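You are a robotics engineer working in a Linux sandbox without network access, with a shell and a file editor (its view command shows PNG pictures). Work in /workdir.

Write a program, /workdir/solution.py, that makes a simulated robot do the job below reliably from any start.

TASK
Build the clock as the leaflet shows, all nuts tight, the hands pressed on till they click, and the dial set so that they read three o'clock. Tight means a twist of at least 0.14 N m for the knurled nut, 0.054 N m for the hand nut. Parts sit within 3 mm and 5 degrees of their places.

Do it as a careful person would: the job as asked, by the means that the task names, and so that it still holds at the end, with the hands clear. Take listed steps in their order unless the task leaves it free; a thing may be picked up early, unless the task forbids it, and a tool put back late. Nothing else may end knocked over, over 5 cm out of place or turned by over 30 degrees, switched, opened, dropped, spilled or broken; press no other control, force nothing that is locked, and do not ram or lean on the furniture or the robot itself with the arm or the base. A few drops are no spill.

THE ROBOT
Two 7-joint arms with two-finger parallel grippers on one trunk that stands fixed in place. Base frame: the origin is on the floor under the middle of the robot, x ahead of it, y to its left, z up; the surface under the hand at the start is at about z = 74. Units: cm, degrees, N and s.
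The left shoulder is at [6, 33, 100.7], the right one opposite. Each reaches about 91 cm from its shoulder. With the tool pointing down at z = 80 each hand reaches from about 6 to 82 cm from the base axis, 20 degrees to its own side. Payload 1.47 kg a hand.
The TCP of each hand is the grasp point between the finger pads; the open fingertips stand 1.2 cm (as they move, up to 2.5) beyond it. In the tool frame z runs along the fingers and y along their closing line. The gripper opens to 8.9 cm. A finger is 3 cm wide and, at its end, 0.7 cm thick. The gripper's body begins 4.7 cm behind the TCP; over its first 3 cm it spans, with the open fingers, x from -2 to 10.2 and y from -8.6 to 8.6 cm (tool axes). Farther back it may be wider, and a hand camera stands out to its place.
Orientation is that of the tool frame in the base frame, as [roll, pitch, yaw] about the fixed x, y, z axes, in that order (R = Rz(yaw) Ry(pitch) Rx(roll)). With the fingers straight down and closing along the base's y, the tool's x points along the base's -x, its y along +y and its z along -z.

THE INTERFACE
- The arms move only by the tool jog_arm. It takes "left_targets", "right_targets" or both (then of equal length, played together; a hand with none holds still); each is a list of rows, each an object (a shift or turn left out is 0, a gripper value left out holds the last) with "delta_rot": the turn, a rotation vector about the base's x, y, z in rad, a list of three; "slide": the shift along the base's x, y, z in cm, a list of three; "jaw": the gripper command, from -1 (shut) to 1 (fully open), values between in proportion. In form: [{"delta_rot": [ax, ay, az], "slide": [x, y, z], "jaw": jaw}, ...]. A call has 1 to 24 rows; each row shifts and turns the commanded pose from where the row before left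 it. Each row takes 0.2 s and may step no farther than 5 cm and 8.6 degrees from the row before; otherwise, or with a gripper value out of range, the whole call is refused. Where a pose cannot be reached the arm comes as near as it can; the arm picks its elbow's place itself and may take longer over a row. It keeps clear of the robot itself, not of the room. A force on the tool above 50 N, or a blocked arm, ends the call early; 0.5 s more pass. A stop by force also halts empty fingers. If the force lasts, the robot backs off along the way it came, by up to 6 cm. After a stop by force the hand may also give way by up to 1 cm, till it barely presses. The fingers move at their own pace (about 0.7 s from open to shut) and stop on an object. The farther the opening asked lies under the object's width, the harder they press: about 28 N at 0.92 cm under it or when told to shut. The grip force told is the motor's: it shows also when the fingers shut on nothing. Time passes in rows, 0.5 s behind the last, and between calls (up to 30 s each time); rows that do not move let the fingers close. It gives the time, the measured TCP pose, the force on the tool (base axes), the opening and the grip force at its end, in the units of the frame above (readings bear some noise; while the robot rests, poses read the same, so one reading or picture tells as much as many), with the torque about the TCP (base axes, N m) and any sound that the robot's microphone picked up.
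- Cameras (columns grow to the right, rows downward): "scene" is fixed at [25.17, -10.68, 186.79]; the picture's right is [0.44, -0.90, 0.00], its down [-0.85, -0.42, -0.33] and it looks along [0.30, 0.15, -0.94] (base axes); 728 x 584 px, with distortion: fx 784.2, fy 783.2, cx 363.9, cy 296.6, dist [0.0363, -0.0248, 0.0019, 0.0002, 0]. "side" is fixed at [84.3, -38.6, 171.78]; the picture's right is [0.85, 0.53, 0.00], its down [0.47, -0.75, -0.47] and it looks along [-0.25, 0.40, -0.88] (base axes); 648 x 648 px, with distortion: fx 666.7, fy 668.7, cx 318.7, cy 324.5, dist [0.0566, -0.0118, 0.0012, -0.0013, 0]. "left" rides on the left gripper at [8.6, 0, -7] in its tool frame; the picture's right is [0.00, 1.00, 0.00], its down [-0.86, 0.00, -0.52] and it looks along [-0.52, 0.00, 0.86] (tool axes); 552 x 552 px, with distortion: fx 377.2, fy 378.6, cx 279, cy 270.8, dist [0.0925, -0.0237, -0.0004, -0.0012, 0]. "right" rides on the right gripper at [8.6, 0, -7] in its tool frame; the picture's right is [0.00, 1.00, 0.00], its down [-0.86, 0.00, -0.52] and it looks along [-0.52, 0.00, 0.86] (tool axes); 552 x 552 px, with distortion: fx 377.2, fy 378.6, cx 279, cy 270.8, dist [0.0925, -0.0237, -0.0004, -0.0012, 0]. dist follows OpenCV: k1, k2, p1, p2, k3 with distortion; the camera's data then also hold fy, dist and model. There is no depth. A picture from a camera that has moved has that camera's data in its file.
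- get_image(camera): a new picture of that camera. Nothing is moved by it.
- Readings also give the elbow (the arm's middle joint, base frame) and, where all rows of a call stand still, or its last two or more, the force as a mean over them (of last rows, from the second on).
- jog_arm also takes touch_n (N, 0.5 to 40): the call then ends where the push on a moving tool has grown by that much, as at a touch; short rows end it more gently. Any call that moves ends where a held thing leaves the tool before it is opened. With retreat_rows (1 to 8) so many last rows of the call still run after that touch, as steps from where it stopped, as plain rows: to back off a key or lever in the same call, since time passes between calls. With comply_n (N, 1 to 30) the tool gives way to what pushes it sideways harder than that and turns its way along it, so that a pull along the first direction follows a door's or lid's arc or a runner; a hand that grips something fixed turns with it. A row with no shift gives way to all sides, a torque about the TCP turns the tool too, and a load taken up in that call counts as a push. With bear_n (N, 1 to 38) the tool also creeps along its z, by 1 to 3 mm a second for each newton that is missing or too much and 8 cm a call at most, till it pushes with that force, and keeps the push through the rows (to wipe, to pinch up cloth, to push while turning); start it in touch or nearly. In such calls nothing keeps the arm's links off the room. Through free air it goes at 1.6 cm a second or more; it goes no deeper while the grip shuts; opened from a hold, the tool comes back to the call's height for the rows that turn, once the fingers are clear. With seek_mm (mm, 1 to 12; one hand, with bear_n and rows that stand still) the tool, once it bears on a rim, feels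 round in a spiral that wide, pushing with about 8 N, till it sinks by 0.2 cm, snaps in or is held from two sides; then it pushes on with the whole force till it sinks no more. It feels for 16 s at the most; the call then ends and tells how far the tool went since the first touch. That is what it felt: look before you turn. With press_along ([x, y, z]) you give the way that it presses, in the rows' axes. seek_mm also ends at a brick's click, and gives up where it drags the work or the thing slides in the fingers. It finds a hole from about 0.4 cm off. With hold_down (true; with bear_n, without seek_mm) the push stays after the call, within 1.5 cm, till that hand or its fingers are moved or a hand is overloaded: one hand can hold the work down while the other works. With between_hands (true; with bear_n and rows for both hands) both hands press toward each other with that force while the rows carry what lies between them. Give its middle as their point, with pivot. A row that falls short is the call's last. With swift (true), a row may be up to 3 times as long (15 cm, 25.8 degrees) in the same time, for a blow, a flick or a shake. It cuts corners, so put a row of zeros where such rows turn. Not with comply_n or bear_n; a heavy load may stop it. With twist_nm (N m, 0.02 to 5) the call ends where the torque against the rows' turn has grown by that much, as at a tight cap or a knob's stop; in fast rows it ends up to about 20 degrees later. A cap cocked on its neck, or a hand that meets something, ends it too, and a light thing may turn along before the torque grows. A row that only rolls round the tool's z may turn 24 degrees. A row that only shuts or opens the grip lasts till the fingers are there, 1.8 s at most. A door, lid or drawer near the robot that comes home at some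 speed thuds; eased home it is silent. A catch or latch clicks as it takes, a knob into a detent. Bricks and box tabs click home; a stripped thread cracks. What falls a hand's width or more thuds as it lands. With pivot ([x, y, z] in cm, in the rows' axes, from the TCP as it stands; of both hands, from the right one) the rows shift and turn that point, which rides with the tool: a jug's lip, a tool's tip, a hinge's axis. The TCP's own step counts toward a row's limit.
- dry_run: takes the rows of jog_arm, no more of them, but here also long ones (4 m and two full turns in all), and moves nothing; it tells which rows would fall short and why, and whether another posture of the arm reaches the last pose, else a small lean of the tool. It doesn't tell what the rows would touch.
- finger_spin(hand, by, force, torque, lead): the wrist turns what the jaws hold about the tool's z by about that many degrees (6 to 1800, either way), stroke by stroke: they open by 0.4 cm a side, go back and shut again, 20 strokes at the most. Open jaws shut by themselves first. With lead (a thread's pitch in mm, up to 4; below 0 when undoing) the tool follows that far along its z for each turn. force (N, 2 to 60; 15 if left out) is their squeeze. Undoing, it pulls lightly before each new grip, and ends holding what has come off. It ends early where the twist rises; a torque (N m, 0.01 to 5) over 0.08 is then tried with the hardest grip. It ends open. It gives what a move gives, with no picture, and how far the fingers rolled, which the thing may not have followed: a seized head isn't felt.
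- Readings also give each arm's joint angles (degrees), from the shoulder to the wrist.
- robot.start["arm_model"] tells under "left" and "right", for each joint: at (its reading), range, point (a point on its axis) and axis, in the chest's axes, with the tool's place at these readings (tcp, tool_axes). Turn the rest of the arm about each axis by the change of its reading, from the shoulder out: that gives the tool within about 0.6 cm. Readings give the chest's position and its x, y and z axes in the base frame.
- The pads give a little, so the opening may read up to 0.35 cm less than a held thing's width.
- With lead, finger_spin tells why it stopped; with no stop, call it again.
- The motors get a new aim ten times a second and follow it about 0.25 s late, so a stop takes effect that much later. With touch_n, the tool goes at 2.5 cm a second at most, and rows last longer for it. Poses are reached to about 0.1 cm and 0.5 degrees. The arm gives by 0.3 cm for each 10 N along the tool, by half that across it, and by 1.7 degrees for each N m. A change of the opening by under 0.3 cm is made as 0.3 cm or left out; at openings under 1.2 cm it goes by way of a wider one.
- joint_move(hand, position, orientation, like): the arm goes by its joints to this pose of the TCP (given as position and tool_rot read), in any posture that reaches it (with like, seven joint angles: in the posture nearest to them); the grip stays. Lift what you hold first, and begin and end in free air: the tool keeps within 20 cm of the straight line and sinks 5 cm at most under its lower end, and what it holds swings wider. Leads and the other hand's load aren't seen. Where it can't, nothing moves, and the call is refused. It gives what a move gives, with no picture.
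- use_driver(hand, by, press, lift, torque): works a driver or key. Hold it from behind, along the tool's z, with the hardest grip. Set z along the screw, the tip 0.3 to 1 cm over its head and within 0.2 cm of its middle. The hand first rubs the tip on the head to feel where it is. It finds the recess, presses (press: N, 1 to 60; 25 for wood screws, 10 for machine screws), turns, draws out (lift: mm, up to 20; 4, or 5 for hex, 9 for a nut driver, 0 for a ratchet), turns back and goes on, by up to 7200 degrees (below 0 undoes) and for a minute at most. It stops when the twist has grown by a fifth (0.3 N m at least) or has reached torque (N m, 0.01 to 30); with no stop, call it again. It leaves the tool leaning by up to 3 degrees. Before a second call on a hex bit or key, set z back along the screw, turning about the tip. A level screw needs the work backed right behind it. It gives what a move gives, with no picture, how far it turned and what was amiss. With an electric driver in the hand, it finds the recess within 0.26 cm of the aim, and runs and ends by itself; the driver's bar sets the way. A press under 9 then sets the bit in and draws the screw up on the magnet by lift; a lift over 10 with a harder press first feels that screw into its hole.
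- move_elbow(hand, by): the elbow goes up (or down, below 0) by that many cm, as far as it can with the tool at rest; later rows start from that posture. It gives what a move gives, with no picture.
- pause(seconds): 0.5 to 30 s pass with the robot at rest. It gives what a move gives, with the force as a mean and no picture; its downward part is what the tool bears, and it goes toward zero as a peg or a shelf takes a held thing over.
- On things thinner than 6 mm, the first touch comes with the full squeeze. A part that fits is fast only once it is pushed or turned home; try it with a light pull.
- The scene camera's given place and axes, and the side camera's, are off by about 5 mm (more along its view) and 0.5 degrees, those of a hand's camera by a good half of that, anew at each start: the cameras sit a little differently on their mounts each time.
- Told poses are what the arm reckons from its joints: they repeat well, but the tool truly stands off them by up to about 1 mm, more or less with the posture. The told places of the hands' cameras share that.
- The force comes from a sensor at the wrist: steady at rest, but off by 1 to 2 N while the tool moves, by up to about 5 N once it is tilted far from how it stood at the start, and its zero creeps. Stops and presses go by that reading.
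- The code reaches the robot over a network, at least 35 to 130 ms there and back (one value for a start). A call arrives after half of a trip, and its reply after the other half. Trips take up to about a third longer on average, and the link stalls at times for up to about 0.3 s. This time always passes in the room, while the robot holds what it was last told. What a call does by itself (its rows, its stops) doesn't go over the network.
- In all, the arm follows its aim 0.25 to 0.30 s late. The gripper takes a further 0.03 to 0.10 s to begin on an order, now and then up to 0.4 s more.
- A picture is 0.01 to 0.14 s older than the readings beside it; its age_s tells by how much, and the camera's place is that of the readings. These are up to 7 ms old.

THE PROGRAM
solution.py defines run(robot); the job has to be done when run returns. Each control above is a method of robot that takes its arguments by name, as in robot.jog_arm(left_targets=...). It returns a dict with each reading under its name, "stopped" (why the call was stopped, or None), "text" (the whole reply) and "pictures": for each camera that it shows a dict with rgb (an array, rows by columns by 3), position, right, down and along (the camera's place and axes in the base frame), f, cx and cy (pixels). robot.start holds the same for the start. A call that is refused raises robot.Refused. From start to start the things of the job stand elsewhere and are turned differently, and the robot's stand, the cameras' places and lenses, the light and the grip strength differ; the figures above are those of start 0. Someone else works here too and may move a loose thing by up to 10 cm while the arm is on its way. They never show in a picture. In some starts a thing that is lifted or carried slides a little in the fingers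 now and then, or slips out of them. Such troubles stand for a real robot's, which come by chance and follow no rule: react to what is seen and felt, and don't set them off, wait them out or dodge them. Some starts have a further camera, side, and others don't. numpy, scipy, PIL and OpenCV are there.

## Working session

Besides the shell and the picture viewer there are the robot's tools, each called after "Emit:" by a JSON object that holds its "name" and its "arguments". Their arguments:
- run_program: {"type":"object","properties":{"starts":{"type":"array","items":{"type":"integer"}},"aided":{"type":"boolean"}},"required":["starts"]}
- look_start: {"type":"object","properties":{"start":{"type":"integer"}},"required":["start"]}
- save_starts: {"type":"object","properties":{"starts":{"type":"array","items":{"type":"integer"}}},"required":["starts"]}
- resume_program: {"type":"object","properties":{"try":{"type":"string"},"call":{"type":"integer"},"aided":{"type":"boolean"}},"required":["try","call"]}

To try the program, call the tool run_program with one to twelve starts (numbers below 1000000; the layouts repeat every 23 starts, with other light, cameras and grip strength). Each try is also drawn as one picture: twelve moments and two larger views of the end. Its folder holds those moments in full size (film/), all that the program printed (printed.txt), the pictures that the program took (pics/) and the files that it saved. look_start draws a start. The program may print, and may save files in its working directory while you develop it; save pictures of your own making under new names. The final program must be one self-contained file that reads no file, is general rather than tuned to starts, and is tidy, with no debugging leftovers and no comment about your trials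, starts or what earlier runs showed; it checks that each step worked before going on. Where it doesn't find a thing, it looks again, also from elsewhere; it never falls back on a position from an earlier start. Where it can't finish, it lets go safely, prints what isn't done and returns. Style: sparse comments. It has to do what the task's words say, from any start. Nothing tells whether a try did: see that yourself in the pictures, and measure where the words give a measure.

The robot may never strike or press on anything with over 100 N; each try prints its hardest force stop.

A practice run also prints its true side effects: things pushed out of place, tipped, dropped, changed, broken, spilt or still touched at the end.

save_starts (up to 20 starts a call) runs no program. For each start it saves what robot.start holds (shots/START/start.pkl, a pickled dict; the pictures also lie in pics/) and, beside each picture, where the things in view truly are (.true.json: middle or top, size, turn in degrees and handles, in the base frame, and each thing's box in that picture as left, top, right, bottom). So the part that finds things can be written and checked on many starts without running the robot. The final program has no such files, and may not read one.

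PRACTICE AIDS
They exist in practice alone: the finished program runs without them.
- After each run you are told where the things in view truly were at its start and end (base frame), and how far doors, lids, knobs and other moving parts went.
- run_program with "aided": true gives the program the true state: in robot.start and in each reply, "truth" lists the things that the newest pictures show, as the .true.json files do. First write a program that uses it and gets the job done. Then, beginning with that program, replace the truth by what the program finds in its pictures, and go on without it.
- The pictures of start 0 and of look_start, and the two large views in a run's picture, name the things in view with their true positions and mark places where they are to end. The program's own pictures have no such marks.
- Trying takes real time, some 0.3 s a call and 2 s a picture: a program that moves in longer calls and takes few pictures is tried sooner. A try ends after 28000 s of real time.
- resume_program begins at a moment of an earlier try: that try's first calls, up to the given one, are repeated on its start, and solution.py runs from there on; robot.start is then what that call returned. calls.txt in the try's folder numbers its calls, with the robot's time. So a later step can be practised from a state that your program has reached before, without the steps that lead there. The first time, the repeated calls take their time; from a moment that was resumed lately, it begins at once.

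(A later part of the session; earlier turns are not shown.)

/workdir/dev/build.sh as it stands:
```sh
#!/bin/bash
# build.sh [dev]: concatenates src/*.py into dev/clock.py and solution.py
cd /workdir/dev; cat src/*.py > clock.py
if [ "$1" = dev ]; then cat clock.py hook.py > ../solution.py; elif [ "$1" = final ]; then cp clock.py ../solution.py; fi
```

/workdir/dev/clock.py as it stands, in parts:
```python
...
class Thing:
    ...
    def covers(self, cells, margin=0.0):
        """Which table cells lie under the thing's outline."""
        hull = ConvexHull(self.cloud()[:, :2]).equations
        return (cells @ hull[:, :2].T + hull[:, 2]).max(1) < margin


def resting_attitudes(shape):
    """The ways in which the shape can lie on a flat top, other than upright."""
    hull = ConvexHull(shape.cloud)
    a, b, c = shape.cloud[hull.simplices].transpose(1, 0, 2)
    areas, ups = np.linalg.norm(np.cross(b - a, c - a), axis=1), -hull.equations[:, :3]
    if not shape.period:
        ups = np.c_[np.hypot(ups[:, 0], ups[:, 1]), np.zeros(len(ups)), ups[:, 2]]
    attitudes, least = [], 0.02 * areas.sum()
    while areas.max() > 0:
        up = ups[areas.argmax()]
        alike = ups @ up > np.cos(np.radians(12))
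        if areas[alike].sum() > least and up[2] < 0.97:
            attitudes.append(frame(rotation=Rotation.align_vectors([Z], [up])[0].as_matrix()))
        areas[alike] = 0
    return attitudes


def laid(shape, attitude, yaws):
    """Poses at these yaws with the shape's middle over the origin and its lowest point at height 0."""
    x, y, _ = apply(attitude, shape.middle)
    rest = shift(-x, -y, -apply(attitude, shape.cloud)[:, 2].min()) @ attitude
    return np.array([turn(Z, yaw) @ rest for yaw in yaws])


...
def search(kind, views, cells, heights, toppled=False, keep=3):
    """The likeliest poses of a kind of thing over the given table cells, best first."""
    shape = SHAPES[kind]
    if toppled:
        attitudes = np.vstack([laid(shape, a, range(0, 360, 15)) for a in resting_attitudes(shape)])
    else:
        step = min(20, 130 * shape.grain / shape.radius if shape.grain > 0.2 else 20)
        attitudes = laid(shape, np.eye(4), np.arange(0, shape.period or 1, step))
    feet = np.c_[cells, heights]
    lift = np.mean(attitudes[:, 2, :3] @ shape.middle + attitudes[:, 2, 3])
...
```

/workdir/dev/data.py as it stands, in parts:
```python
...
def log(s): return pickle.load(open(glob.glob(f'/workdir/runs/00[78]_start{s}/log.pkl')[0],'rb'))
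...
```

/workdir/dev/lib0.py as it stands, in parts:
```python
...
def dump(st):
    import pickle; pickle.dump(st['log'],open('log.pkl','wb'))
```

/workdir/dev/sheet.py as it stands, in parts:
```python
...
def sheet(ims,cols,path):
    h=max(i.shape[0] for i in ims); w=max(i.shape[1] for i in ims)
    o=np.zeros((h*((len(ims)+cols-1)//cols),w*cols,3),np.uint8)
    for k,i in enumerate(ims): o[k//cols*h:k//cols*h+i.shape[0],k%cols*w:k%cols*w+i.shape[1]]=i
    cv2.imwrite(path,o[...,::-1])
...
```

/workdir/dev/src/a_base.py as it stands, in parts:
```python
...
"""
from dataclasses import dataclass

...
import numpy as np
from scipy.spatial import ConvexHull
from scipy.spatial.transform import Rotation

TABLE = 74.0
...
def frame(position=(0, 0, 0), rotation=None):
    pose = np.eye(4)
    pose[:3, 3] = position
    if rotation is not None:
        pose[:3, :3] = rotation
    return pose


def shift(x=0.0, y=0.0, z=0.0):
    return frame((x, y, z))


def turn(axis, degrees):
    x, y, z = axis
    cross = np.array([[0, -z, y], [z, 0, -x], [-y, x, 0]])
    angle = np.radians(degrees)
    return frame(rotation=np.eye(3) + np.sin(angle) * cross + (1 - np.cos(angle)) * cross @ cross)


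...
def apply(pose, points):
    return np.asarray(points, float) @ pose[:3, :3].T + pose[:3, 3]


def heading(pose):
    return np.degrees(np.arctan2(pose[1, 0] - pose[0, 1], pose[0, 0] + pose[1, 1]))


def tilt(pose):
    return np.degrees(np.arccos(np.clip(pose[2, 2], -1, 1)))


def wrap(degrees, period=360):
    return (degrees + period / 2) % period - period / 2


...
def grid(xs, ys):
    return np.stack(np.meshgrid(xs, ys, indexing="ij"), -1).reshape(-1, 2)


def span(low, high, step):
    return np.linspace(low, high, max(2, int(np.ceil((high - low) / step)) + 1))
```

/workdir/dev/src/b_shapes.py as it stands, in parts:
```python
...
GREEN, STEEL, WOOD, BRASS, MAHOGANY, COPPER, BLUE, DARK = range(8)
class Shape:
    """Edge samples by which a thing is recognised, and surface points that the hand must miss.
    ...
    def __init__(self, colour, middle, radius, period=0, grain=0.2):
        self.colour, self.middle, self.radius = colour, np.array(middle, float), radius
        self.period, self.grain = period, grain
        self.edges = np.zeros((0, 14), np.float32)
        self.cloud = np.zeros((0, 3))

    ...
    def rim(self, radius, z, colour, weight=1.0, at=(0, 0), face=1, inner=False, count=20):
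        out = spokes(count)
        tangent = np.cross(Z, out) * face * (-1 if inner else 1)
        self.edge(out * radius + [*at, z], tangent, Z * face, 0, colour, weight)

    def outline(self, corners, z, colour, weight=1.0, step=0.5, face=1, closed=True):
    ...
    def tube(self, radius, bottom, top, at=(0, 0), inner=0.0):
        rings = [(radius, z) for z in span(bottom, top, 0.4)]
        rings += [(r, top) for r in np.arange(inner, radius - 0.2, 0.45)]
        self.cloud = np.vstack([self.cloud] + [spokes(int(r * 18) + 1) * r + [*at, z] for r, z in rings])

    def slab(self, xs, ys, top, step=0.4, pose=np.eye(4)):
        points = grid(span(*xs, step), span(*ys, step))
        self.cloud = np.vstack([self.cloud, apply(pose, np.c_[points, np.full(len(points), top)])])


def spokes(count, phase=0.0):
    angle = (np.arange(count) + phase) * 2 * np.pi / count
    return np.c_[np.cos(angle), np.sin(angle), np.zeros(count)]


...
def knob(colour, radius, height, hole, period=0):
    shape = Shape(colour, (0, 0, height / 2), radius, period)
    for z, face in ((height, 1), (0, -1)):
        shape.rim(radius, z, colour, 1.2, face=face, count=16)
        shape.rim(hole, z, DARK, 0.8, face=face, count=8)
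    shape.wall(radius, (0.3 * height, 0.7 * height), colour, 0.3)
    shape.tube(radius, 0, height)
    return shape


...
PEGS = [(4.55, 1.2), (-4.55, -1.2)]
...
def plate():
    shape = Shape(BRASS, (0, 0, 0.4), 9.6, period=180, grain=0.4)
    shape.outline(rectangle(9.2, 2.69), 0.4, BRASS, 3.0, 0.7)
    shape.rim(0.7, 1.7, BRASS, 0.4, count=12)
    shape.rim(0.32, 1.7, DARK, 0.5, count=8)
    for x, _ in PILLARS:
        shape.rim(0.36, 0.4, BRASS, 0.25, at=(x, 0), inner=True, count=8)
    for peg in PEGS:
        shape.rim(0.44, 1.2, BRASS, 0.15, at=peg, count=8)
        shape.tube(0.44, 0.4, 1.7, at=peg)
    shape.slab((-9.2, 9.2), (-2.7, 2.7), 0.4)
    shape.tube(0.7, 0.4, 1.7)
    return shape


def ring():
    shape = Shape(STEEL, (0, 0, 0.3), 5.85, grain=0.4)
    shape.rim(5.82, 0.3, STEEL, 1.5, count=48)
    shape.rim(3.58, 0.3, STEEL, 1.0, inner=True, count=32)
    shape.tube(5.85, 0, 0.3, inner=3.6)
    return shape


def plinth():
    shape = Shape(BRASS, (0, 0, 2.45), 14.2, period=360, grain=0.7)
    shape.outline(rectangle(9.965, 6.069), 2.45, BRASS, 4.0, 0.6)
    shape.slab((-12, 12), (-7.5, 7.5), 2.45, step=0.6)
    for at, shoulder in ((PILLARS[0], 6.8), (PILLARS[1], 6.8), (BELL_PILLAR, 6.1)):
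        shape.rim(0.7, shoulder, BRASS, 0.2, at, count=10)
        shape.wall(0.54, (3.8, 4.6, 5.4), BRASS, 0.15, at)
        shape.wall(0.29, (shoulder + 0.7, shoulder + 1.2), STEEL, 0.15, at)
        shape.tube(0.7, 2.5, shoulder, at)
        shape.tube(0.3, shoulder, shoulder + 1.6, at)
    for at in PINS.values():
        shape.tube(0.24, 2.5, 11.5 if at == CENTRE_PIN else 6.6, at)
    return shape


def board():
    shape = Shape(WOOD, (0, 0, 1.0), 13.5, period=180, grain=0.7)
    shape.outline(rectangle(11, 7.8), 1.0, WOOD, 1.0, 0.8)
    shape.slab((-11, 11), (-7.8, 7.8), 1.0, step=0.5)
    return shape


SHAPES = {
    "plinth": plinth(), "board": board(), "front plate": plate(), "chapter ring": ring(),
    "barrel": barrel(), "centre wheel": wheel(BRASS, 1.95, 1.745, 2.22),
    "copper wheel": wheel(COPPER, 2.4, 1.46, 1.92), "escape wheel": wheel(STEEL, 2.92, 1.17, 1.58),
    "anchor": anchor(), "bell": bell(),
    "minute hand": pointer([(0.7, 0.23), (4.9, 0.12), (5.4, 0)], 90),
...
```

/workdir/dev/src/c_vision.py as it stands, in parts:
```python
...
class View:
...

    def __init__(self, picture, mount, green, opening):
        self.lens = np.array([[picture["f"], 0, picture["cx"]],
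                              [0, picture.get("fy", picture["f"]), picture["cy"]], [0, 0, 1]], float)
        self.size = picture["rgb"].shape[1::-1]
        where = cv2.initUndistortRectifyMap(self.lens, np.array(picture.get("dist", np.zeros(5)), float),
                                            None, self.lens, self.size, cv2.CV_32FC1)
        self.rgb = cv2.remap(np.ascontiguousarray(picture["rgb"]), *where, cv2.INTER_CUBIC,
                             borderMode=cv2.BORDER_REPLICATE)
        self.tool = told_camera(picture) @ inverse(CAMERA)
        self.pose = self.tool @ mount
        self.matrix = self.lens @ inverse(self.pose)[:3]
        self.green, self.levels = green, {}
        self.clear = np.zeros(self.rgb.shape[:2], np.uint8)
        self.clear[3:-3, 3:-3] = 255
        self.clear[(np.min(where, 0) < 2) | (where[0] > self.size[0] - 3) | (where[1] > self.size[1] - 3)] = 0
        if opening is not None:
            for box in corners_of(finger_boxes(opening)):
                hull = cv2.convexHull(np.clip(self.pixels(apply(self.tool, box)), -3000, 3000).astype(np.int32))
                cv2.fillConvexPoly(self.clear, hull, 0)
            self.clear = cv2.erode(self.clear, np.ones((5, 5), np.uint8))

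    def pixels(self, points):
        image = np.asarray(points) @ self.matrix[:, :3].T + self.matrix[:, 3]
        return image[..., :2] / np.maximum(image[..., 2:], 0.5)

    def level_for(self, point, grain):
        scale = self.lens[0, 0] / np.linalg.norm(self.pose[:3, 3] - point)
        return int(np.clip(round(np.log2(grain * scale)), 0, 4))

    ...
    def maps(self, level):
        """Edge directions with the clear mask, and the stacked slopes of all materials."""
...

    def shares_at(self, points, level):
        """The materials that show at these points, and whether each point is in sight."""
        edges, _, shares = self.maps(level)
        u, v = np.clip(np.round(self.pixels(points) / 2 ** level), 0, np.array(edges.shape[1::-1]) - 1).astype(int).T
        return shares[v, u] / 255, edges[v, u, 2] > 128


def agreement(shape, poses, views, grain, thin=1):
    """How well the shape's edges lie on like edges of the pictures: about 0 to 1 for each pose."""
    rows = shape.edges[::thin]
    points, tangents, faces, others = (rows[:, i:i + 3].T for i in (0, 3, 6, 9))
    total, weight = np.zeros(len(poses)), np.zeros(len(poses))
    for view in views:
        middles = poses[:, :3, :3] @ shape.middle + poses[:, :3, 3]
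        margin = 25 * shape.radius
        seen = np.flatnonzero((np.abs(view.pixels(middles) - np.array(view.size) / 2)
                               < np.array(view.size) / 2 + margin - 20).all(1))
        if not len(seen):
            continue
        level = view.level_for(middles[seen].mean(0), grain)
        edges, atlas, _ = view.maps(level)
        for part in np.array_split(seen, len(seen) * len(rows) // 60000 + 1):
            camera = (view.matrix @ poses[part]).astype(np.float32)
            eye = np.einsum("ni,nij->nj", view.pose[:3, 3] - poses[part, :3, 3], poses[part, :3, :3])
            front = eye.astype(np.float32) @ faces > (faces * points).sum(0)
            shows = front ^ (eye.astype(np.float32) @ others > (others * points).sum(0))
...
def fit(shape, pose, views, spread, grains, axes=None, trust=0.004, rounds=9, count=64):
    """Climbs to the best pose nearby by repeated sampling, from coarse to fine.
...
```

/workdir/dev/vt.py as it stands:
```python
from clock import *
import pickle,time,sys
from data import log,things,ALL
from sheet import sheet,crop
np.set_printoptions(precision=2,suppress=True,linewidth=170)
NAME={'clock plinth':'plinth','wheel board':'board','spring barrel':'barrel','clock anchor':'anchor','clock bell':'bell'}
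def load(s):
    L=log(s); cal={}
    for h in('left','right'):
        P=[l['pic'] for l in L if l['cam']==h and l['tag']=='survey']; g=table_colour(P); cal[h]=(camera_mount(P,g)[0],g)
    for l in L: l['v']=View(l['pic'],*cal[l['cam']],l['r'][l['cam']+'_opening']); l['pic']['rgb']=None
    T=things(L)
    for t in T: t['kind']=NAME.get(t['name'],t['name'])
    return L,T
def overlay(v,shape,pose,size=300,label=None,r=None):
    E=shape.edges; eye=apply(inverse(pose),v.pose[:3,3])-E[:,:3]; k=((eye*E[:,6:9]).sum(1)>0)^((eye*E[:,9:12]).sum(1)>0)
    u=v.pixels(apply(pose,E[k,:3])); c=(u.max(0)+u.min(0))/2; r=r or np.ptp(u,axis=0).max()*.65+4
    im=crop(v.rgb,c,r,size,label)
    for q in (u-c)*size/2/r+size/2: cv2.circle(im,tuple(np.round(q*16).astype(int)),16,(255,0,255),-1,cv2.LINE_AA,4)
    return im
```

View /workdir/view/a.png

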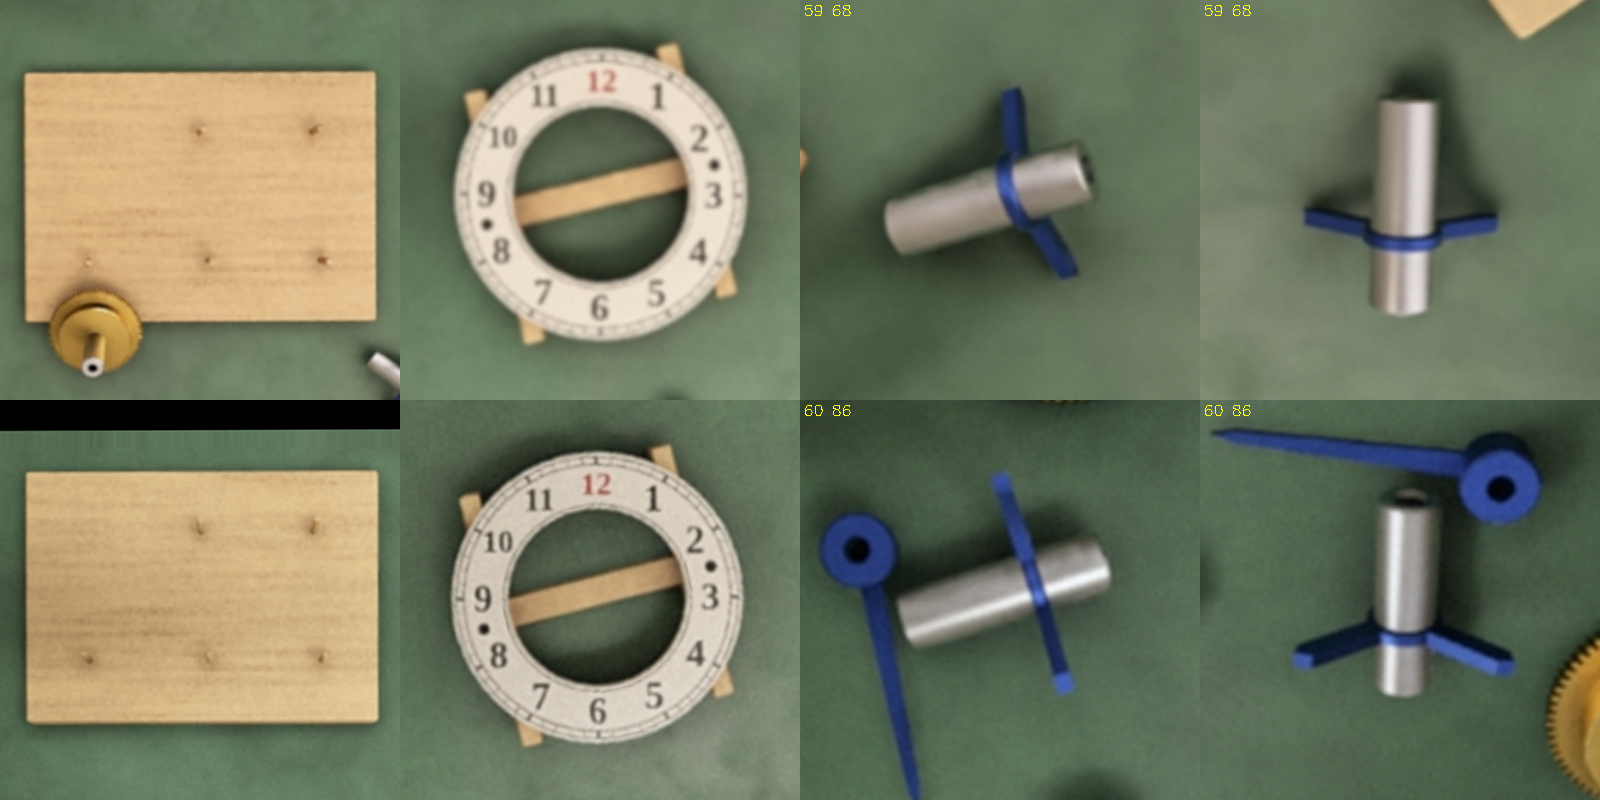

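```bash
cd /workdir/dev && export OMP_NUM_THREADS=1 && python - <<'E'
import re
p='src/b_shapes.py'; s=open(p).read()
s=s.replace('''    shape.slab((-9.2, 9.2), (-2.7, 2.7), 0.4)
''','''    shape.slab((-9.2, 9.2), (-2.7, 2.7), 0.4)
    shape.slab((-9.2, 9.2), (-2.7, 2.7), 0, step=20)
''')
s=s.replace('''    shape = Shape(STEEL, (0, 0, 0.3), 5.85, grain=0.4)
    shape.rim(5.82, 0.3, STEEL, 1.5, count=48)
    shape.rim(3.58, 0.3, STEEL, 1.0, inner=True, count=32)
''','''    shape = Shape(STEEL, (0, 0, 0.3), 5.85, period=360, grain=0.4)
    shape.rim(5.82, 0.3, STEEL, 1.5, count=48)
    shape.rim(3.58, 0.3, STEEL, 1.0, inner=True, count=32)
    for peg in PEGS:
        shape.rim(0.24, 0.3, DARK, 0.35, at=peg, count=8)
''')
s=s.replace('''    shape.slab((-12, 12), (-7.5, 7.5), 2.45, step=0.6)
''','''    shape.slab((-12, 12), (-7.5, 7.5), 2.45, step=0.6)
    shape.slab((-12, 12), (-7.5, 7.5), 0, step=3)
''')
s=s.replace('''    shape.slab((-11, 11), (-7.8, 7.8), 1.0, step=0.5)
''','''    shape.slab((-11, 11), (-7.8, 7.8), 1.0, step=0.5)
    shape.slab((-11, 11), (-7.8, 7.8), 0, step=3)
    for peg in grid((-7, 0, 7), (-4, 4)):
        shape.tube(0.2, 1.0, 2.4, peg)
''')
open(p,'w').write(s)
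p='src/a_base.py'; s=open(p).read()
s=s.replace("from scipy.spatial import ConvexHull\n","from scipy.optimize import linear_sum_assignment\nfrom scipy.spatial import ConvexHull, cKDTree\n")
open(p,'w').write(s)
E
cat > src/d_find.py <<'E'
# ---------------------------------------------------------------- finding things

BOARD_TOP, REST_TOP = TABLE + 1.0, TABLE + 1.4
LARGE = ("plinth", "board", "front plate", "chapter ring")
LIKELY = 0.36


@dataclass(eq=False)
class Thing:
    kind: str
    pose: np.ndarray
    score: float = 1.0

    @property
    def shape(self):
        return SHAPES[self.kind]

    @property
    def middle(self):
        return apply(self.pose, self.shape.middle)

    def cloud(self):
        return apply(self.pose, self.shape.cloud)

    def covers(self, cells, margin=0.0):
        """Which table cells lie under the thing's outline."""
        hull = ConvexHull(self.cloud()[:, :2]).equations
        return (cells @ hull[:, :2].T + hull[:, 2]).max(1) < margin


def table_cells(step):
    return grid(np.arange(26, 100, step), np.arange(-66, 66, step))


def resting_attitudes(shape):
    """The ways in which the shape can lie on a flat top, other than upright."""
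    hull = ConvexHull(shape.cloud)
    a, b, c = shape.cloud[hull.simplices].transpose(1, 0, 2)
    areas, ups = np.linalg.norm(np.cross(b - a, c - a), axis=1), -hull.equations[:, :3]
    if not shape.period:
        ups = np.c_[np.hypot(ups[:, 0], ups[:, 1]), np.zeros(len(ups)), ups[:, 2]]
    attitudes, least = [], 0.02 * areas.sum()
    while areas.max() > 0:
        up = ups[areas.argmax()]
        alike = ups @ up > np.cos(np.radians(15))
        if areas[alike].sum() > least and up[2] < 0.97:
            attitudes.append(frame(rotation=Rotation.align_vectors([Z], [up])[0].as_matrix()))
        areas[alike] = 0
    return attitudes


def laid(shape, attitude, yaws):
    """Poses at these yaws with the shape's middle over the origin and its lowest point at height 0."""
    x, y, _ = apply(attitude, shape.middle)
    rest = shift(-x, -y, -apply(attitude, shape.cloud)[:, 2].min()) @ attitude
    return np.array([turn(Z, yaw) @ rest for yaw in yaws])


def material_share(views, points, colour, grain):
    total, count = np.zeros(len(points)), np.zeros(len(points))
    for view in views:
        shares, seen = view.shares_at(points, view.level_for(points.mean(0), grain))
        total += shares[:, colour] * seen
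        count += seen
    return total / np.maximum(count, 1)


def best_yaw(shape, pose, views, yaws, grain):
    poses = np.array([pose @ turn(Z, yaw) for yaw in yaws])
    return poses[agreement(shape, poses, views, grain).argmax()]


def dial_yaw(pose, views):
    """Turns the ring's pose till the holes match and its y axis points at the red twelve."""
    shape = SHAPES["chapter ring"]
    pose = best_yaw(shape, pose, views, np.arange(0, 180, 1.0), 0.12)
    numeral = np.c_[grid(span(-0.5, 0.5, 0.1), span(4.1, 4.9, 0.1)), np.full(99, 0.3)]

    def redness(candidate):
        colours = np.log(np.vstack([view.colours_at(apply(candidate, numeral)) for view in views]) + 8.0)
        return np.mean(colours[:, 0] - colours[:, 1]) if len(colours) else -np.inf

    return max((pose, pose @ turn(Z, 180)), key=redness)


def grains_for(shape, pose, views, slack):
    scale = max(v.lens[0, 0] / np.linalg.norm(v.pose[:3, 3] - pose[:3, 3]) for v in views)
    finest = max(0.05, 0.75 / scale, min(v.finest for v in views))
    coarsest = max(2 * finest, shape.grain * min(1.0, 1.5 * slack))
    return [grain for grain in (0.7, 0.4, 0.2, 0.1, 0.05) if finest <= grain <= coarsest]


def settle(kind, pose, views, slack=1.0):
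    """The best fit near a rough pose; level, and on a known top, if the pictures allow that."""
    shape = SHAPES[kind]
    grains, reach = grains_for(shape, pose, views, slack), 1.5 * shape.grain * slack
    spin = np.degrees(reach / shape.radius) if shape.period else 0
    if kind in ("plinth", "board"):
        return Thing(kind, *fit(shape, pose, views, (reach, reach, 0, 0, 0, spin), grains, trust=0.002))
    spread = (reach, reach, 0.4 * slack, 9 * slack, 9 * slack, spin)
    free = Thing(kind, *fit(shape, pose, views, spread, grains, pose @ frame(shape.middle), 0.002))
    if tilt(free.pose) > 4 + 8 / shape.radius:
        return free
    level = frame(free.middle) @ turn(Z, heading(free.pose)) @ frame(-shape.middle)
    top = min((TABLE, BOARD_TOP, REST_TOP), key=lambda z: abs(z - level[2, 3]))
    if abs(top - level[2, 3]) < 0.4:
        level[2, 3] = top
    spread = (0.15, 0.15, 0 if level[2, 3] == top else 0.2, 0, 0, spin and 2)
    level = Thing(kind, *fit(shape, level, views, spread, grains[-2:], trust=0.001))
    return level if level.score > free.score - 0.03 else free


def search(kind, views, cells, heights, toppled=False, keep=3):
    """The likeliest poses of a kind of thing over the given table cells, best first."""
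    shape = SHAPES[kind]
    if toppled:
        attitudes = np.vstack([laid(shape, a, range(0, 360, 15)) for a in resting_attitudes(shape)])
    else:
        step = 360 if kind == "chapter ring" else 130 * shape.grain / shape.radius if kind in LARGE else 15
        attitudes = laid(shape, np.eye(4), np.arange(0, shape.period or 1, step))
    feet = np.c_[cells, heights]
    lift = np.mean(attitudes[:, 2, :3] @ shape.middle + attitudes[:, 2, 3])
    probes = spokes(4) * {"chapter ring": 4.7, "plinth": 5, "board": 6, "front plate": 1.8}.get(kind, 0.7)
    if len(feet):
        share = material_share(views, (feet[:, None] + probes + lift * Z).reshape(-1, 3), shape.colour, 0.5)
        feet = feet[share.reshape(-1, 4).mean(1) > (0.5 if kind in LARGE else 0.08)]
    if not len(feet):
        return []
    scores = np.zeros((len(feet), len(attitudes)))
    for part in np.array_split(np.arange(len(feet)), scores.size // 20000 + 1):
        poses = np.repeat(attitudes[None], len(part), 0)
        poses[:, :, :3, 3] += feet[part, None]
        thin = 3 if len(attitudes) > 1 else 1
        scores[part] = agreement(shape, poses.reshape(-1, 4, 4), views, shape.grain, thin).reshape(len(part), -1)
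    found, tops = [], scores.max(1)
    while len(found) < keep and tops.max() > 0.1:
        i = tops.argmax()
        tops[np.linalg.norm(feet - feet[i], axis=1) < 1.3 + 0.2 * shape.radius] = 0
        pose = frame(feet[i]) @ attitudes[scores[i].argmax()]
        if shape.period and kind not in LARGE:
            pose = best_yaw(shape, pose, views, range(0, 360, 3), shape.grain)
        thing = settle(kind, pose, views)
        if kind == "plinth":
            thing = settle(kind, best_yaw(shape, thing.pose, views, (0, 180), 0.2), views, 0.2)
        if kind == "chapter ring":
            thing = settle(kind, dial_yaw(thing.pose, views), views, 0.3)
        found.append(thing)
    return sorted(found, key=lambda thing: -thing.score)


def search_table(kind, views, large, toppled=False, keep=3, near=None):
    """Searches the table and the board, but not where another large thing lies."""
    cells = table_cells(SHAPES[kind].grain * (2.2 if toppled else 1.5))
    if near is not None:
        cells = cells[np.linalg.norm(cells - near[:2], axis=1) < 13]
    for thing in large:
        if thing.kind not in ("board", kind):
            cells = cells[~thing.covers(cells, -0.7)]
    heights = np.full(len(cells), TABLE + 0.7 if kind in LARGE[2:] else TABLE)
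    for thing in large:
        if thing.kind == "board":
            heights[thing.covers(cells)] = BOARD_TOP
    return search(kind, views, cells, heights, toppled, keep)


def assign(kinds, candidates):
    """One candidate for each kind, no two at one spot, with the best sum of scores."""
    spots = []
    for thing in sorted(candidates, key=lambda thing: -thing.score):
        near = [spot for spot in spots if np.linalg.norm((spot[0].middle - thing.middle)[:2])
                < (1.4 if max(tilt(thing.pose), tilt(spot[0].pose)) < 30 else 2.4)]
        if near:
            near[0].append(thing)
        else:
            spots.append([thing])
    best = [[next((t for t in spot if t.kind == kind), None) for spot in spots] for kind in kinds]
    gains = np.array([[max(0, t.score - LIKELY) if t else 0 for t in row] for row in best])
    pairs = zip(*linear_sum_assignment(gains.reshape(len(kinds), len(spots)), maximize=True))
    return [best[row][column] for row, column in pairs if gains[row, column] > 0]


def take_stock(kinds, views):
    """The plinth, the board and those of the listed parts that the pictures show."""
    large = []
    for kind in LARGE:
        if kind in LARGE[:2] or kind in kinds:
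            found = search_table(kind, views, large, keep=2)
            large += [thing for thing in found[:1] if thing.score > 0.3]
    small = [kind for kind in kinds if kind not in LARGE]
    candidates = [thing for kind in dict.fromkeys(small)
                  for thing in search_table(kind, views, large, keep=3 + small.count(kind))]
    sure = [thing.kind for thing in assign(small, candidates) if thing.score > 0.55]
    for kind in dict.fromkeys(small):
        if sure.count(kind) < small.count(kind):
            candidates += search_table(kind, views, large, toppled=True)
    return large + assign(small, candidates)


def find_clutter(views, things):
    """Points on all that stands on the table but is no known thing."""
    cells = table_cells(0.5)
    size = len(np.unique(cells[:, 0])), -1
    floor = np.c_[cells, np.full(len(cells), TABLE + 0.3)]
    known = np.vstack([thing.cloud() for thing in things] + [np.zeros((0, 3))])
    free, strange, blue = np.zeros((3, len(cells)), bool)
    for view in views:
        shares, seen = view.shares_at(floor, 1)
        explained = np.zeros(view.rgb.shape[:2], np.uint8)
        u, v = view.indices(known, 0)
        explained[v, u] = 1
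        u, v = view.indices(floor, 0)
        free |= seen & (shares[:, GREEN] > 0.5)
        strange |= seen & (cv2.dilate(explained, np.ones((11, 11), np.uint8))[v, u] == 0)
        blue |= seen & (shares[:, BLUE] > 0.5)
    taken = cv2.morphologyEx((strange & ~free).reshape(size).astype(np.uint8), cv2.MORPH_OPEN, np.ones((2, 2)))
    bulky = cv2.morphologyEx(taken, cv2.MORPH_OPEN, np.ones((9, 9)))
    run = np.zeros(taken.shape)
    for row in range(1, len(run)):
        run[row] = (run[row - 1] + 0.5) * bulky[row]
    # Bulky things are taken to rise like a leaning card; a blue one is a box with upright sides.
    heights = np.clip(1.8 * run.ravel() + 10 * (bulky.ravel() & blue), 1.45, 27)
    sparse = ((cells * 2) % 2 == 0).all(1)
    points = np.c_[cells, TABLE + heights][(taken.ravel() > 0) & (sparse | (bulky.ravel() == 0))]
    tall = points[points[:, 2] > TABLE + 4]
    tall = tall[(tall[:, :2] % 2 == 0).all(1)]
    return np.vstack([points] + [tall[tall[:, 2] > TABLE + z] * [1, 1, 0] + (TABLE + z) * Z for z in range(2, 26, 3)])


E
python - <<'E'
p='/workdir/dev/src/c_vision.py'; s=open(p).read()
s=s.replace("def __init__(self, picture, mount, green, opening):","def __init__(self, picture, mount, green, opening, finest=0.0):")
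s=s.replace("self.green, self.levels = green, {}","self.green, self.finest, self.levels = green, finest, {}")
s=s.replace("np.log2(grain * scale)","np.log2(max(grain, self.finest) * scale)")
old=s[s.index("    def shares_at("):s.index("def agreement(")]
s=s.replace(old,'''    def indices(self, points, level):
        last = (np.array(self.size) - 1) // 2 ** level
        return np.clip(np.round(self.pixels(points) / 2 ** level), 0, last).astype(int).T

    def shares_at(self, points, level):
        """The materials that show at these points, and whether each point is in sight."""
        edges, _, shares = self.maps(level)
        u, v = self.indices(points, level)
        return shares[v, u] / 255, edges[v, u, 2] > 128

    def colours_at(self, points):
        u, v = self.indices(points, 0)
        return self.rgb[v, u][self.clear[v, u] > 0]


''')
open(p,'w').write(s)
p='/workdir/dev/vt.py'; s=open(p).read()
s=s.replace("l['r'][l['cam']+'_opening'])","l['r'][l['cam']+'_opening'],.2 if l['tag']=='survey' else 0)")
open(p,'w').write(s)
E
./build.sh; cat > t1.py <<'E'
from vt import *
KINDS=['barrel','centre wheel','copper wheel','escape wheel','anchor','front plate']+['knurled nut']*3+['bell','chapter ring','hour hand','minute hand','hand nut']
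for s in map(int,sys.argv[1:]):
    L,T=load(s); V=[l['v'] for l in L if l['tag']=='survey']; t0=time.time()
    F=take_stock(KINDS,V); t1=time.time(); C=find_clutter(V,F); out=[]
    for t in T:
        k=t['kind']
        if k not in SHAPES: continue
        sh=SHAPES[k]; c=(sh.cloud.min(0)+sh.cloud.max(0))/2
        G=sorted([f for f in F if f.kind==k],key=lambda f:np.linalg.norm(apply(f.pose,c)-t['centre']))
        if not G: out.append(k+' MISSING'); continue
        f=G[0]; e=np.linalg.norm(apply(f.pose,c)-t['centre']); y=wrap(heading(f.pose)-t['yaw'],sh.period) if sh.period else 0
        if e>.3 or abs(y)>3 or abs(tilt(f.pose)-t['tilt'])>3 or f.score<.55 or t['tilt']>20: out.append('%s s%.2f e%.1f y%.0f t%.0f/%s'%(k[:8],f.score,e,y,tilt(f.pose),t['tilt']))
    print(s,'%.0fs %.1fs'%(t1-t0,time.time()-t1),len(C),'; '.join(out),flush=True)
    pickle.dump(([(f.kind,f.pose,f.score) for f in F],C),open(f'stock/{s}.pkl','wb'))
E
mkdir -p stock; (python t1.py 46 47 48 49 50 51 52 57 > o1.txt 2>&1 & python t1.py 58 59 60 61 63 64 67 > o2.txt 2>&1; wait); cat o1.txt o2.txt
```

```text
Traceback (most recent call last):
  File "/workdir/dev/t1.py", line 5, in <module>
    F=take_stock(KINDS,V); t1=time.time(); C=find_clutter(V,F); out=[]
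  File "/workdir/dev/clock.py", line 731, in take_stock
    found = search_table(kind, views, large, keep=2)
  File "/workdir/dev/clock.py", line 707, in search_table
    return search(kind, views, cells, heights, toppled, keep)
  File "/workdir/dev/clock.py", line 690, in search
    thing = settle(kind, dial_yaw(thing.pose, views), views, 0.3)
                         ~~~~~~~~^^^^^^^^^^^^^^^^^^^
  File "/workdir/dev/clock.py", line 621, in dial_yaw
    numeral = np.c_[grid(span(-0.5, 0.5, 0.1), span(4.1, 4.9, 0.1)), np.full(99, 0.3)]
              ~~~~~^^^^^^^^^^^^^^^^^^^^^^^^^^^^^^^^^^^^^^^^^^^^^^^^^^^^^^^^^^^^^^^^^^^
ValueError: all the input array dimensions except for the concatenation axis must match exactly, but along dimension 0, the array at index 0 has size 110 and the array at index 1 has size 99
Traceback (most recent call last):
  File "/workdir/dev/t1.py", line 5, in <module>
    F=take_stock(KINDS,V); t1=time.time(); C=find_clutter(V,F); out=[]
  File "/workdir/dev/clock.py", line 731, in take_stock
    found = search_table(kind, views, large, keep=2)
  File "/workdir/dev/clock.py", line 707, in search_table
    return search(kind, views, cells, heights, toppled, keep)
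  File "/workdir/dev/clock.py", line 690, in search
    thing = settle(kind, dial_yaw(thing.pose, views), views, 0.3)
                         ~~~~~~~~^^^^^^^^^^^^^^^^^^^
  File "/workdir/dev/clock.py", line 621, in dial_yaw
    numeral = np.c_[grid(span(-0.5, 0.5, 0.1), span(4.1, 4.9, 0.1)), np.full(99, 0.3)]
              ~~~~~^^^^^^^^^^^^^^^^^^^^^^^^^^^^^^^^^^^^^^^^^^^^^^^^^^^^^^^^^^^^^^^^^^^
ValueError: all the input array dimensions except for the concatenation axis must match exactly, but along dimension 0, the array at index 0 has size 110 and the array at index 1 has size 99
```

```bash
cd /workdir/dev && export OMP_NUM_THREADS=1 && sed -i 's/numeral = np.c_\[grid(span(-0.5.*/numeral = np.pad(grid(span(-0.5, 0.5, 0.1), span(4.1, 4.9, 0.1)), ((0, 0), (0, 1)), constant_values=0.3)/' src/d_find.py && ./build.sh; (python t1.py 46 47 48 49 50 51 52 57 > o1.txt 2>&1 & python t1.py 58 59 60 61 63 64 67 > o2.txt 2>&1; wait); cat o1.txt o2.txt
```

```text
46 29s 0.0s 2874 barrel s0.50 e0.1 y0 t0/0; escape w s0.51 e0.1 y0 t0/0; front pl s0.71 e0.4 y-0 t1/0; bell s0.70 e0.3 y0 t6/0
47 25s 0.1s 1658 barrel s0.49 e0.1 y0 t0/0; centre w s0.54 e0.1 y0 t0/0; bell s0.71 e0.3 y0 t14/13; hand nut s0.84 e0.4 y0 t3/0; minute h s0.37 e47.0 y-70 t14/0
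48 25s 0.1s 2560 escape w s0.53 e0.1 y0 t0/0; front pl s0.45 e0.3 y0 t14/17
49 30s 0.1s 1488 escape w s0.51 e0.3 y0 t0/0; anchor s0.54 e0.2 y1 t0/0; bell s0.70 e0.5 y0 t0/0; knurled  s0.80 e0.3 y0 t175/0; hand nut s0.68 e0.5 y0 t10/0; knurled  s0.70 e0.1 y0 t177/0; knurled  s0.70 e21.4 y0 t177/7
50 30s 0.1s 1140 barrel s0.54 e0.1 y0 t15/15; copper w s0.47 e0.1 y0 t0/0; escape w s0.50 e0.1 y0 t0/0; minute h s0.56 e0.4 y1 t9/0
51 39s 0.1s 2299 barrel s0.54 e0.4 y0 t1/0; centre w s0.45 e0.0 y0 t0/0; copper w s0.50 e0.3 y0 t1/0; escape w s0.50 e0.3 y0 t1/0; knurled  s0.75 e0.4 y0 t5/0; hour han s0.66 e0.4 y0 t3/0; minute h s0.64 e0.3 y1 t3/0
52 37s 0.1s 3014 barrel s0.47 e0.1 y0 t0/0; centre w s0.53 e0.3 y0 t2/0; escape w s0.54 e0.0 y0 t0/0; minute h s0.64 e0.3 y-1 t6/0
57 37s 0.0s 1234 barrel s0.50 e0.6 y0 t0/0; centre w s0.54 e0.2 y0 t0/0; copper wheel MISSING; escape w s0.43 e0.2 y0 t0/0; bell s0.69 e0.3 y0 t5/0; hand nut s0.76 e0.4 y0 t0/0
58 43s 0.0s 2206 barrel s0.55 e0.1 y0 t0/0; centre w s0.53 e0.1 y0 t0/0; escape w s0.49 e0.1 y0 t0/0; bell s0.69 e47.3 y0 t78/0; knurled  s0.74 e0.3 y0 t13/0
59 40s 0.0s 2032 barrel s0.47 e0.2 y0 t19/20; centre w s0.49 e0.2 y0 t0/0; copper w s0.42 e0.2 y0 t60/59; escape w s0.44 e0.2 y0 t0/0; anchor MISSING; bell s0.71 e0.4 y0 t2/0; knurled  s0.75 e0.2 y0 t178/0; knurled  s0.74 e0.2 y0 t178/0; knurled  s0.53 e0.2 y0 t174/13
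60 33s 0.1s 2382 barrel s0.49 e0.2 y0 t0/0; copper w s0.57 e0.7 y0 t0/0; escape w s0.42 e0.4 y0 t2/0; anchor MISSING; front pl s0.50 e0.3 y0 t10/10; hour han s0.60 e0.4 y0 t2/0; minute h s0.58 e0.3 y0 t0/0; hand nut s0.71 e0.7 y0 t0/0
61 27s 0.0s 947 barrel MISSING; copper wheel MISSING; escape wheel MISSING; anchor s0.63 e0.3 y1 t2/0; knurled  s0.56 e0.3 y0 t4/0; knurled  s0.81 e27.1 y0 t177/14; minute h s0.61 e0.5 y-1 t6/0; hand nut MISSING; knurled  s0.81 e0.2 y0 t177/0
63 48s 0.1s 2374 barrel s0.50 e0.2 y0 t0/0; centre w s0.48 e0.2 y0 t0/0; copper w s0.53 e0.2 y0 t0/0; escape w s0.40 e0.1 y0 t0/0; bell s0.65 e47.7 y0 t81/0; hour han s0.56 e0.3 y150 t171/0
64 37s 0.0s 2002 centre w s0.54 e0.1 y0 t0/0; escape w s0.49 e0.2 y0 t0/0; bell s0.59 e0.1 y0 t6/2; knurled  s0.79 e0.3 y0 t1/0; knurled  s0.80 e0.3 y0 t171/0; knurled  s0.80 e39.1 y0 t171/9
67 32s 0.1s 843 barrel MISSING; centre wheel MISSING; copper wheel MISSING; escape wheel MISSING; knurled  s0.76 e0.3 y0 t17/0; knurled  s0.76 e63.1 y0 t17/0; minute hand MISSING
```

```bash
cd /workdir/dev && export OMP_NUM_THREADS=1 && python - <<'E'
p='/workdir/dev/src/c_vision.py'; s=open(p).read()
s=s.replace("def __init__(self, picture, mount, green, opening, finest=0.0):","def __init__(self, picture, mount, green, opening):")
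s=s.replace("self.green, self.finest, self.levels = green, finest, {}","self.green, self.levels = green, {}")
s=s.replace("np.log2(max(grain, self.finest) * scale)","np.log2(grain * scale)")
s=s.replace('''    def level_for(''','''    def window(self, point, radius):
        """The part of the picture round a point, or None if that is out of sight."""
        outline = self.pixels(point + spokes(12) @ self.pose[:3, :3].T * radius)
        low = np.clip(outline.min(0) - 12, 0, self.size).astype(int)
        high = np.clip(outline.max(0) + 12, 0, self.size).astype(int)
        if (high - low).min() < 32:
            return None
        part = copy(self)
        part.rgb, part.clear = (image[low[1]:high[1], low[0]:high[0]] for image in (self.rgb, self.clear))
        part.matrix = self.matrix - np.outer([*low, 0], self.matrix[2])
        part.size, part.levels = tuple(high - low), {}
        return part

    def level_for(''')
s=s.replace('''        margin = 25 * shape.radius
        seen = np.flatnonzero((np.abs(view.pixels(middles) - np.array(view.size) / 2)
                               < np.array(view.size) / 2 + margin - 20).all(1))
''','''        half = np.array(view.size) / 2
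        seen = np.flatnonzero((np.abs(view.pixels(middles) - half) < half + 25 * shape.radius - 20).all(1))
''')
open(p,'w').write(s)
p='/workdir/dev/src/a_base.py'; s=open(p).read()
s=s.replace("from dataclasses","from copy import copy\nfrom dataclasses")
open(p,'w').write(s)
p='/workdir/dev/vt.py'; s=open(p).read()
s=s.replace(",.2 if l['tag']=='survey' else 0)",")")
open(p,'w').write(s)
p='/workdir/dev/src/d_find.py'; s=open(p).read()
s=s.replace("finest = max(0.05, 0.75 / scale, min(v.finest for v in views))","finest = max(0.05, 0.75 / scale)")
s=s.replace('''def grains_for(''','''def windows(shape, pose, views):
    radius = np.linalg.norm(shape.cloud - shape.middle, axis=1).max() + 1.0
    return [part for view in views if (part := view.window(apply(pose, shape.middle), radius))]


def grains_for(''')
s=s.replace('''    shape = SHAPES[kind]
    grains, reach =''','''    shape = SHAPES[kind]
    views = windows(shape, pose, views)
    if not views:
        return Thing(kind, pose, 0.0)
    grains, reach =''')
s=s.replace('''    pose = best_yaw(shape, pose, views, np.arange(0, 180, 1.0), 0.12)
''','''    pose = best_yaw(shape, pose, windows(shape, pose, views), np.arange(0, 180, 1.0), 0.12)
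''')
s=s.replace('''        if areas[alike].sum() > least and up[2] < 0.97:''','''        if areas[alike].sum() > least and (abs(up[2]) if shape.reversible else up[2]) < 0.97:''')
open(p,'w').write(s)
p='/workdir/dev/src/b_shapes.py'; s=open(p).read()
s=s.replace("self.period, self.grain = period, grain","self.period, self.grain, self.reversible = period, grain, False")
s=s.replace('''    shape.tube(radius, 0, height)
    return shape''','''    shape.tube(radius, 0, height)
    shape.reversible = not period
    return shape''')
open(p,'w').write(s)
E
./build.sh; cat > t2.py <<'E'
from vt import *
import cProfile,pstats
KINDS=['barrel','centre wheel','copper wheel','escape wheel','anchor','front plate']+['knurled nut']*3+['bell','chapter ring','hour hand','minute hand','hand nut']
for k in SHAPES:
    if k not in LARGE[:2]: print(k,[int(tilt(a)) for a in resting_attitudes(SHAPES[k])])
s=int(sys.argv[1])
L,T=load(s); V=[l['v'] for l in L if l['tag']=='survey']
pr=cProfile.Profile(); pr.enable(); F=take_stock(KINDS,V); pr.disable(); pstats.Stats(pr).sort_stats('cumtime').print_stats(12)
for f in F: print(f.kind,f.middle,'%.2f'%f.score,int(tilt(f.pose)),[t['centre'] for t in T if t['kind']==f.kind])
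print([(t['kind'],t['centre']) for t in T if t['kind'] not in [f.kind for f in F]])
sheet([cv2.resize(v.rgb,(368,368)) for v in V],4,'/workdir/view/a.png')
E
python t2.py 67 | cut -c1-170
```

```text
front plate [129, 129, 162, 162, 164, 164, 89, 89, 180]
chapter ring [180]
barrel [121, 89]
centre wheel [128, 43, 180, 89]
copper wheel [55, 129, 180, 89]
escape wheel [66, 131, 180, 89]
anchor [89, 90, 68, 130, 54, 54, 90, 90, 146, 146, 89, 180]
bell [180, 135, 89]
minute hand [90, 90, 170]
hour hand [90, 90, 165, 90, 90, 90, 90, 89]
knurled nut [89]
hand nut [89]
         1550902 function calls in 32.975 seconds

   Ordered by: cumulative time
   List reduced from 244 to 12 due to restriction <12>

   ncalls  tottime  percall  cumtime  percall filename:lineno(function)
        1    0.000    0.000   32.975   32.975 /workdir/dev/clock.py:748(take_stock)
       20    0.054    0.003   32.946    1.647 /workdir/dev/clock.py:717(search_table)
       20    0.134    0.007   31.250    1.563 /workdir/dev/clock.py:679(search)
     1608   14.559    0.009   25.094    0.016 /workdir/dev/clock.py:478(agreement)
       60    0.003    0.000    7.652    0.128 /workdir/dev/clock.py:656(settle)
       76    0.113    0.001    7.575    0.100 /workdir/dev/clock.py:520(fit)
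       20    0.357    0.018    5.452    0.273 /workdir/dev/clock.py:617(material_share)
    29154    5.171    0.000    5.171    0.000 {remap}
      240    1.576    0.007    3.983    0.017 /workdir/dev/clock.py:467(shares_at)
    87071    3.506    0.000    3.506    0.000 {method 'reduce' of 'numpy.ufunc' objects}
     9236    0.241    0.000    3.215    0.000 /workdir/dev/clock.py:446(maps)
      288    0.077    0.000    2.216    0.008 /workdir/dev/clock.py:463(indices)


plinth [54.07 -9.02 76.45] 0.62 0 [[54.1, -8.9, 79.7]]
board [63.51 14.94 75.  ] 0.50 0 [[63.7, 15.0, 75.2]]
front plate [ 47.3  -52.22  75.35] 0.58 5 [[47.3, -52.1, 75.8]]
chapter ring [ 63.7 -35.5  75.7] 0.76 0 [[63.8, -35.3, 75.5]]
anchor [51.25  8.32 76.65] 0.60 1 [[51.1, 8.3, 76.1]]
knurled nut [34.04 -4.52 74.92] 0.70 19 [[34.1, -4.5, 74.6], [73.8, -53.6, 74.6]]
knurled nut [ 51.15 -46.23  75.43] 0.36 84 [[34.1, -4.5, 74.6], [73.8, -53.6, 74.6]]
bell [60.76 26.75 75.63] 0.60 19 [[60.5, 26.7, 75.6]]
hour hand [41.14 13.92 74.5 ] 0.66 0 [[42.5, 13.3, 74.5]]
hand nut [ 50.84 -21.76  74.54] 0.87 0 [[50.9, -21.6, 74.5]]
[('barrel', [84.7, 9.5, 76.1]), ('centre wheel', [80.4, 2.4, 76.1]), ('copper wheel', [72.9, -15.7, 76.1]), ('escape wheel', [69.5, 24.5, 77.1]), ('minute hand', [80.8, 3
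```

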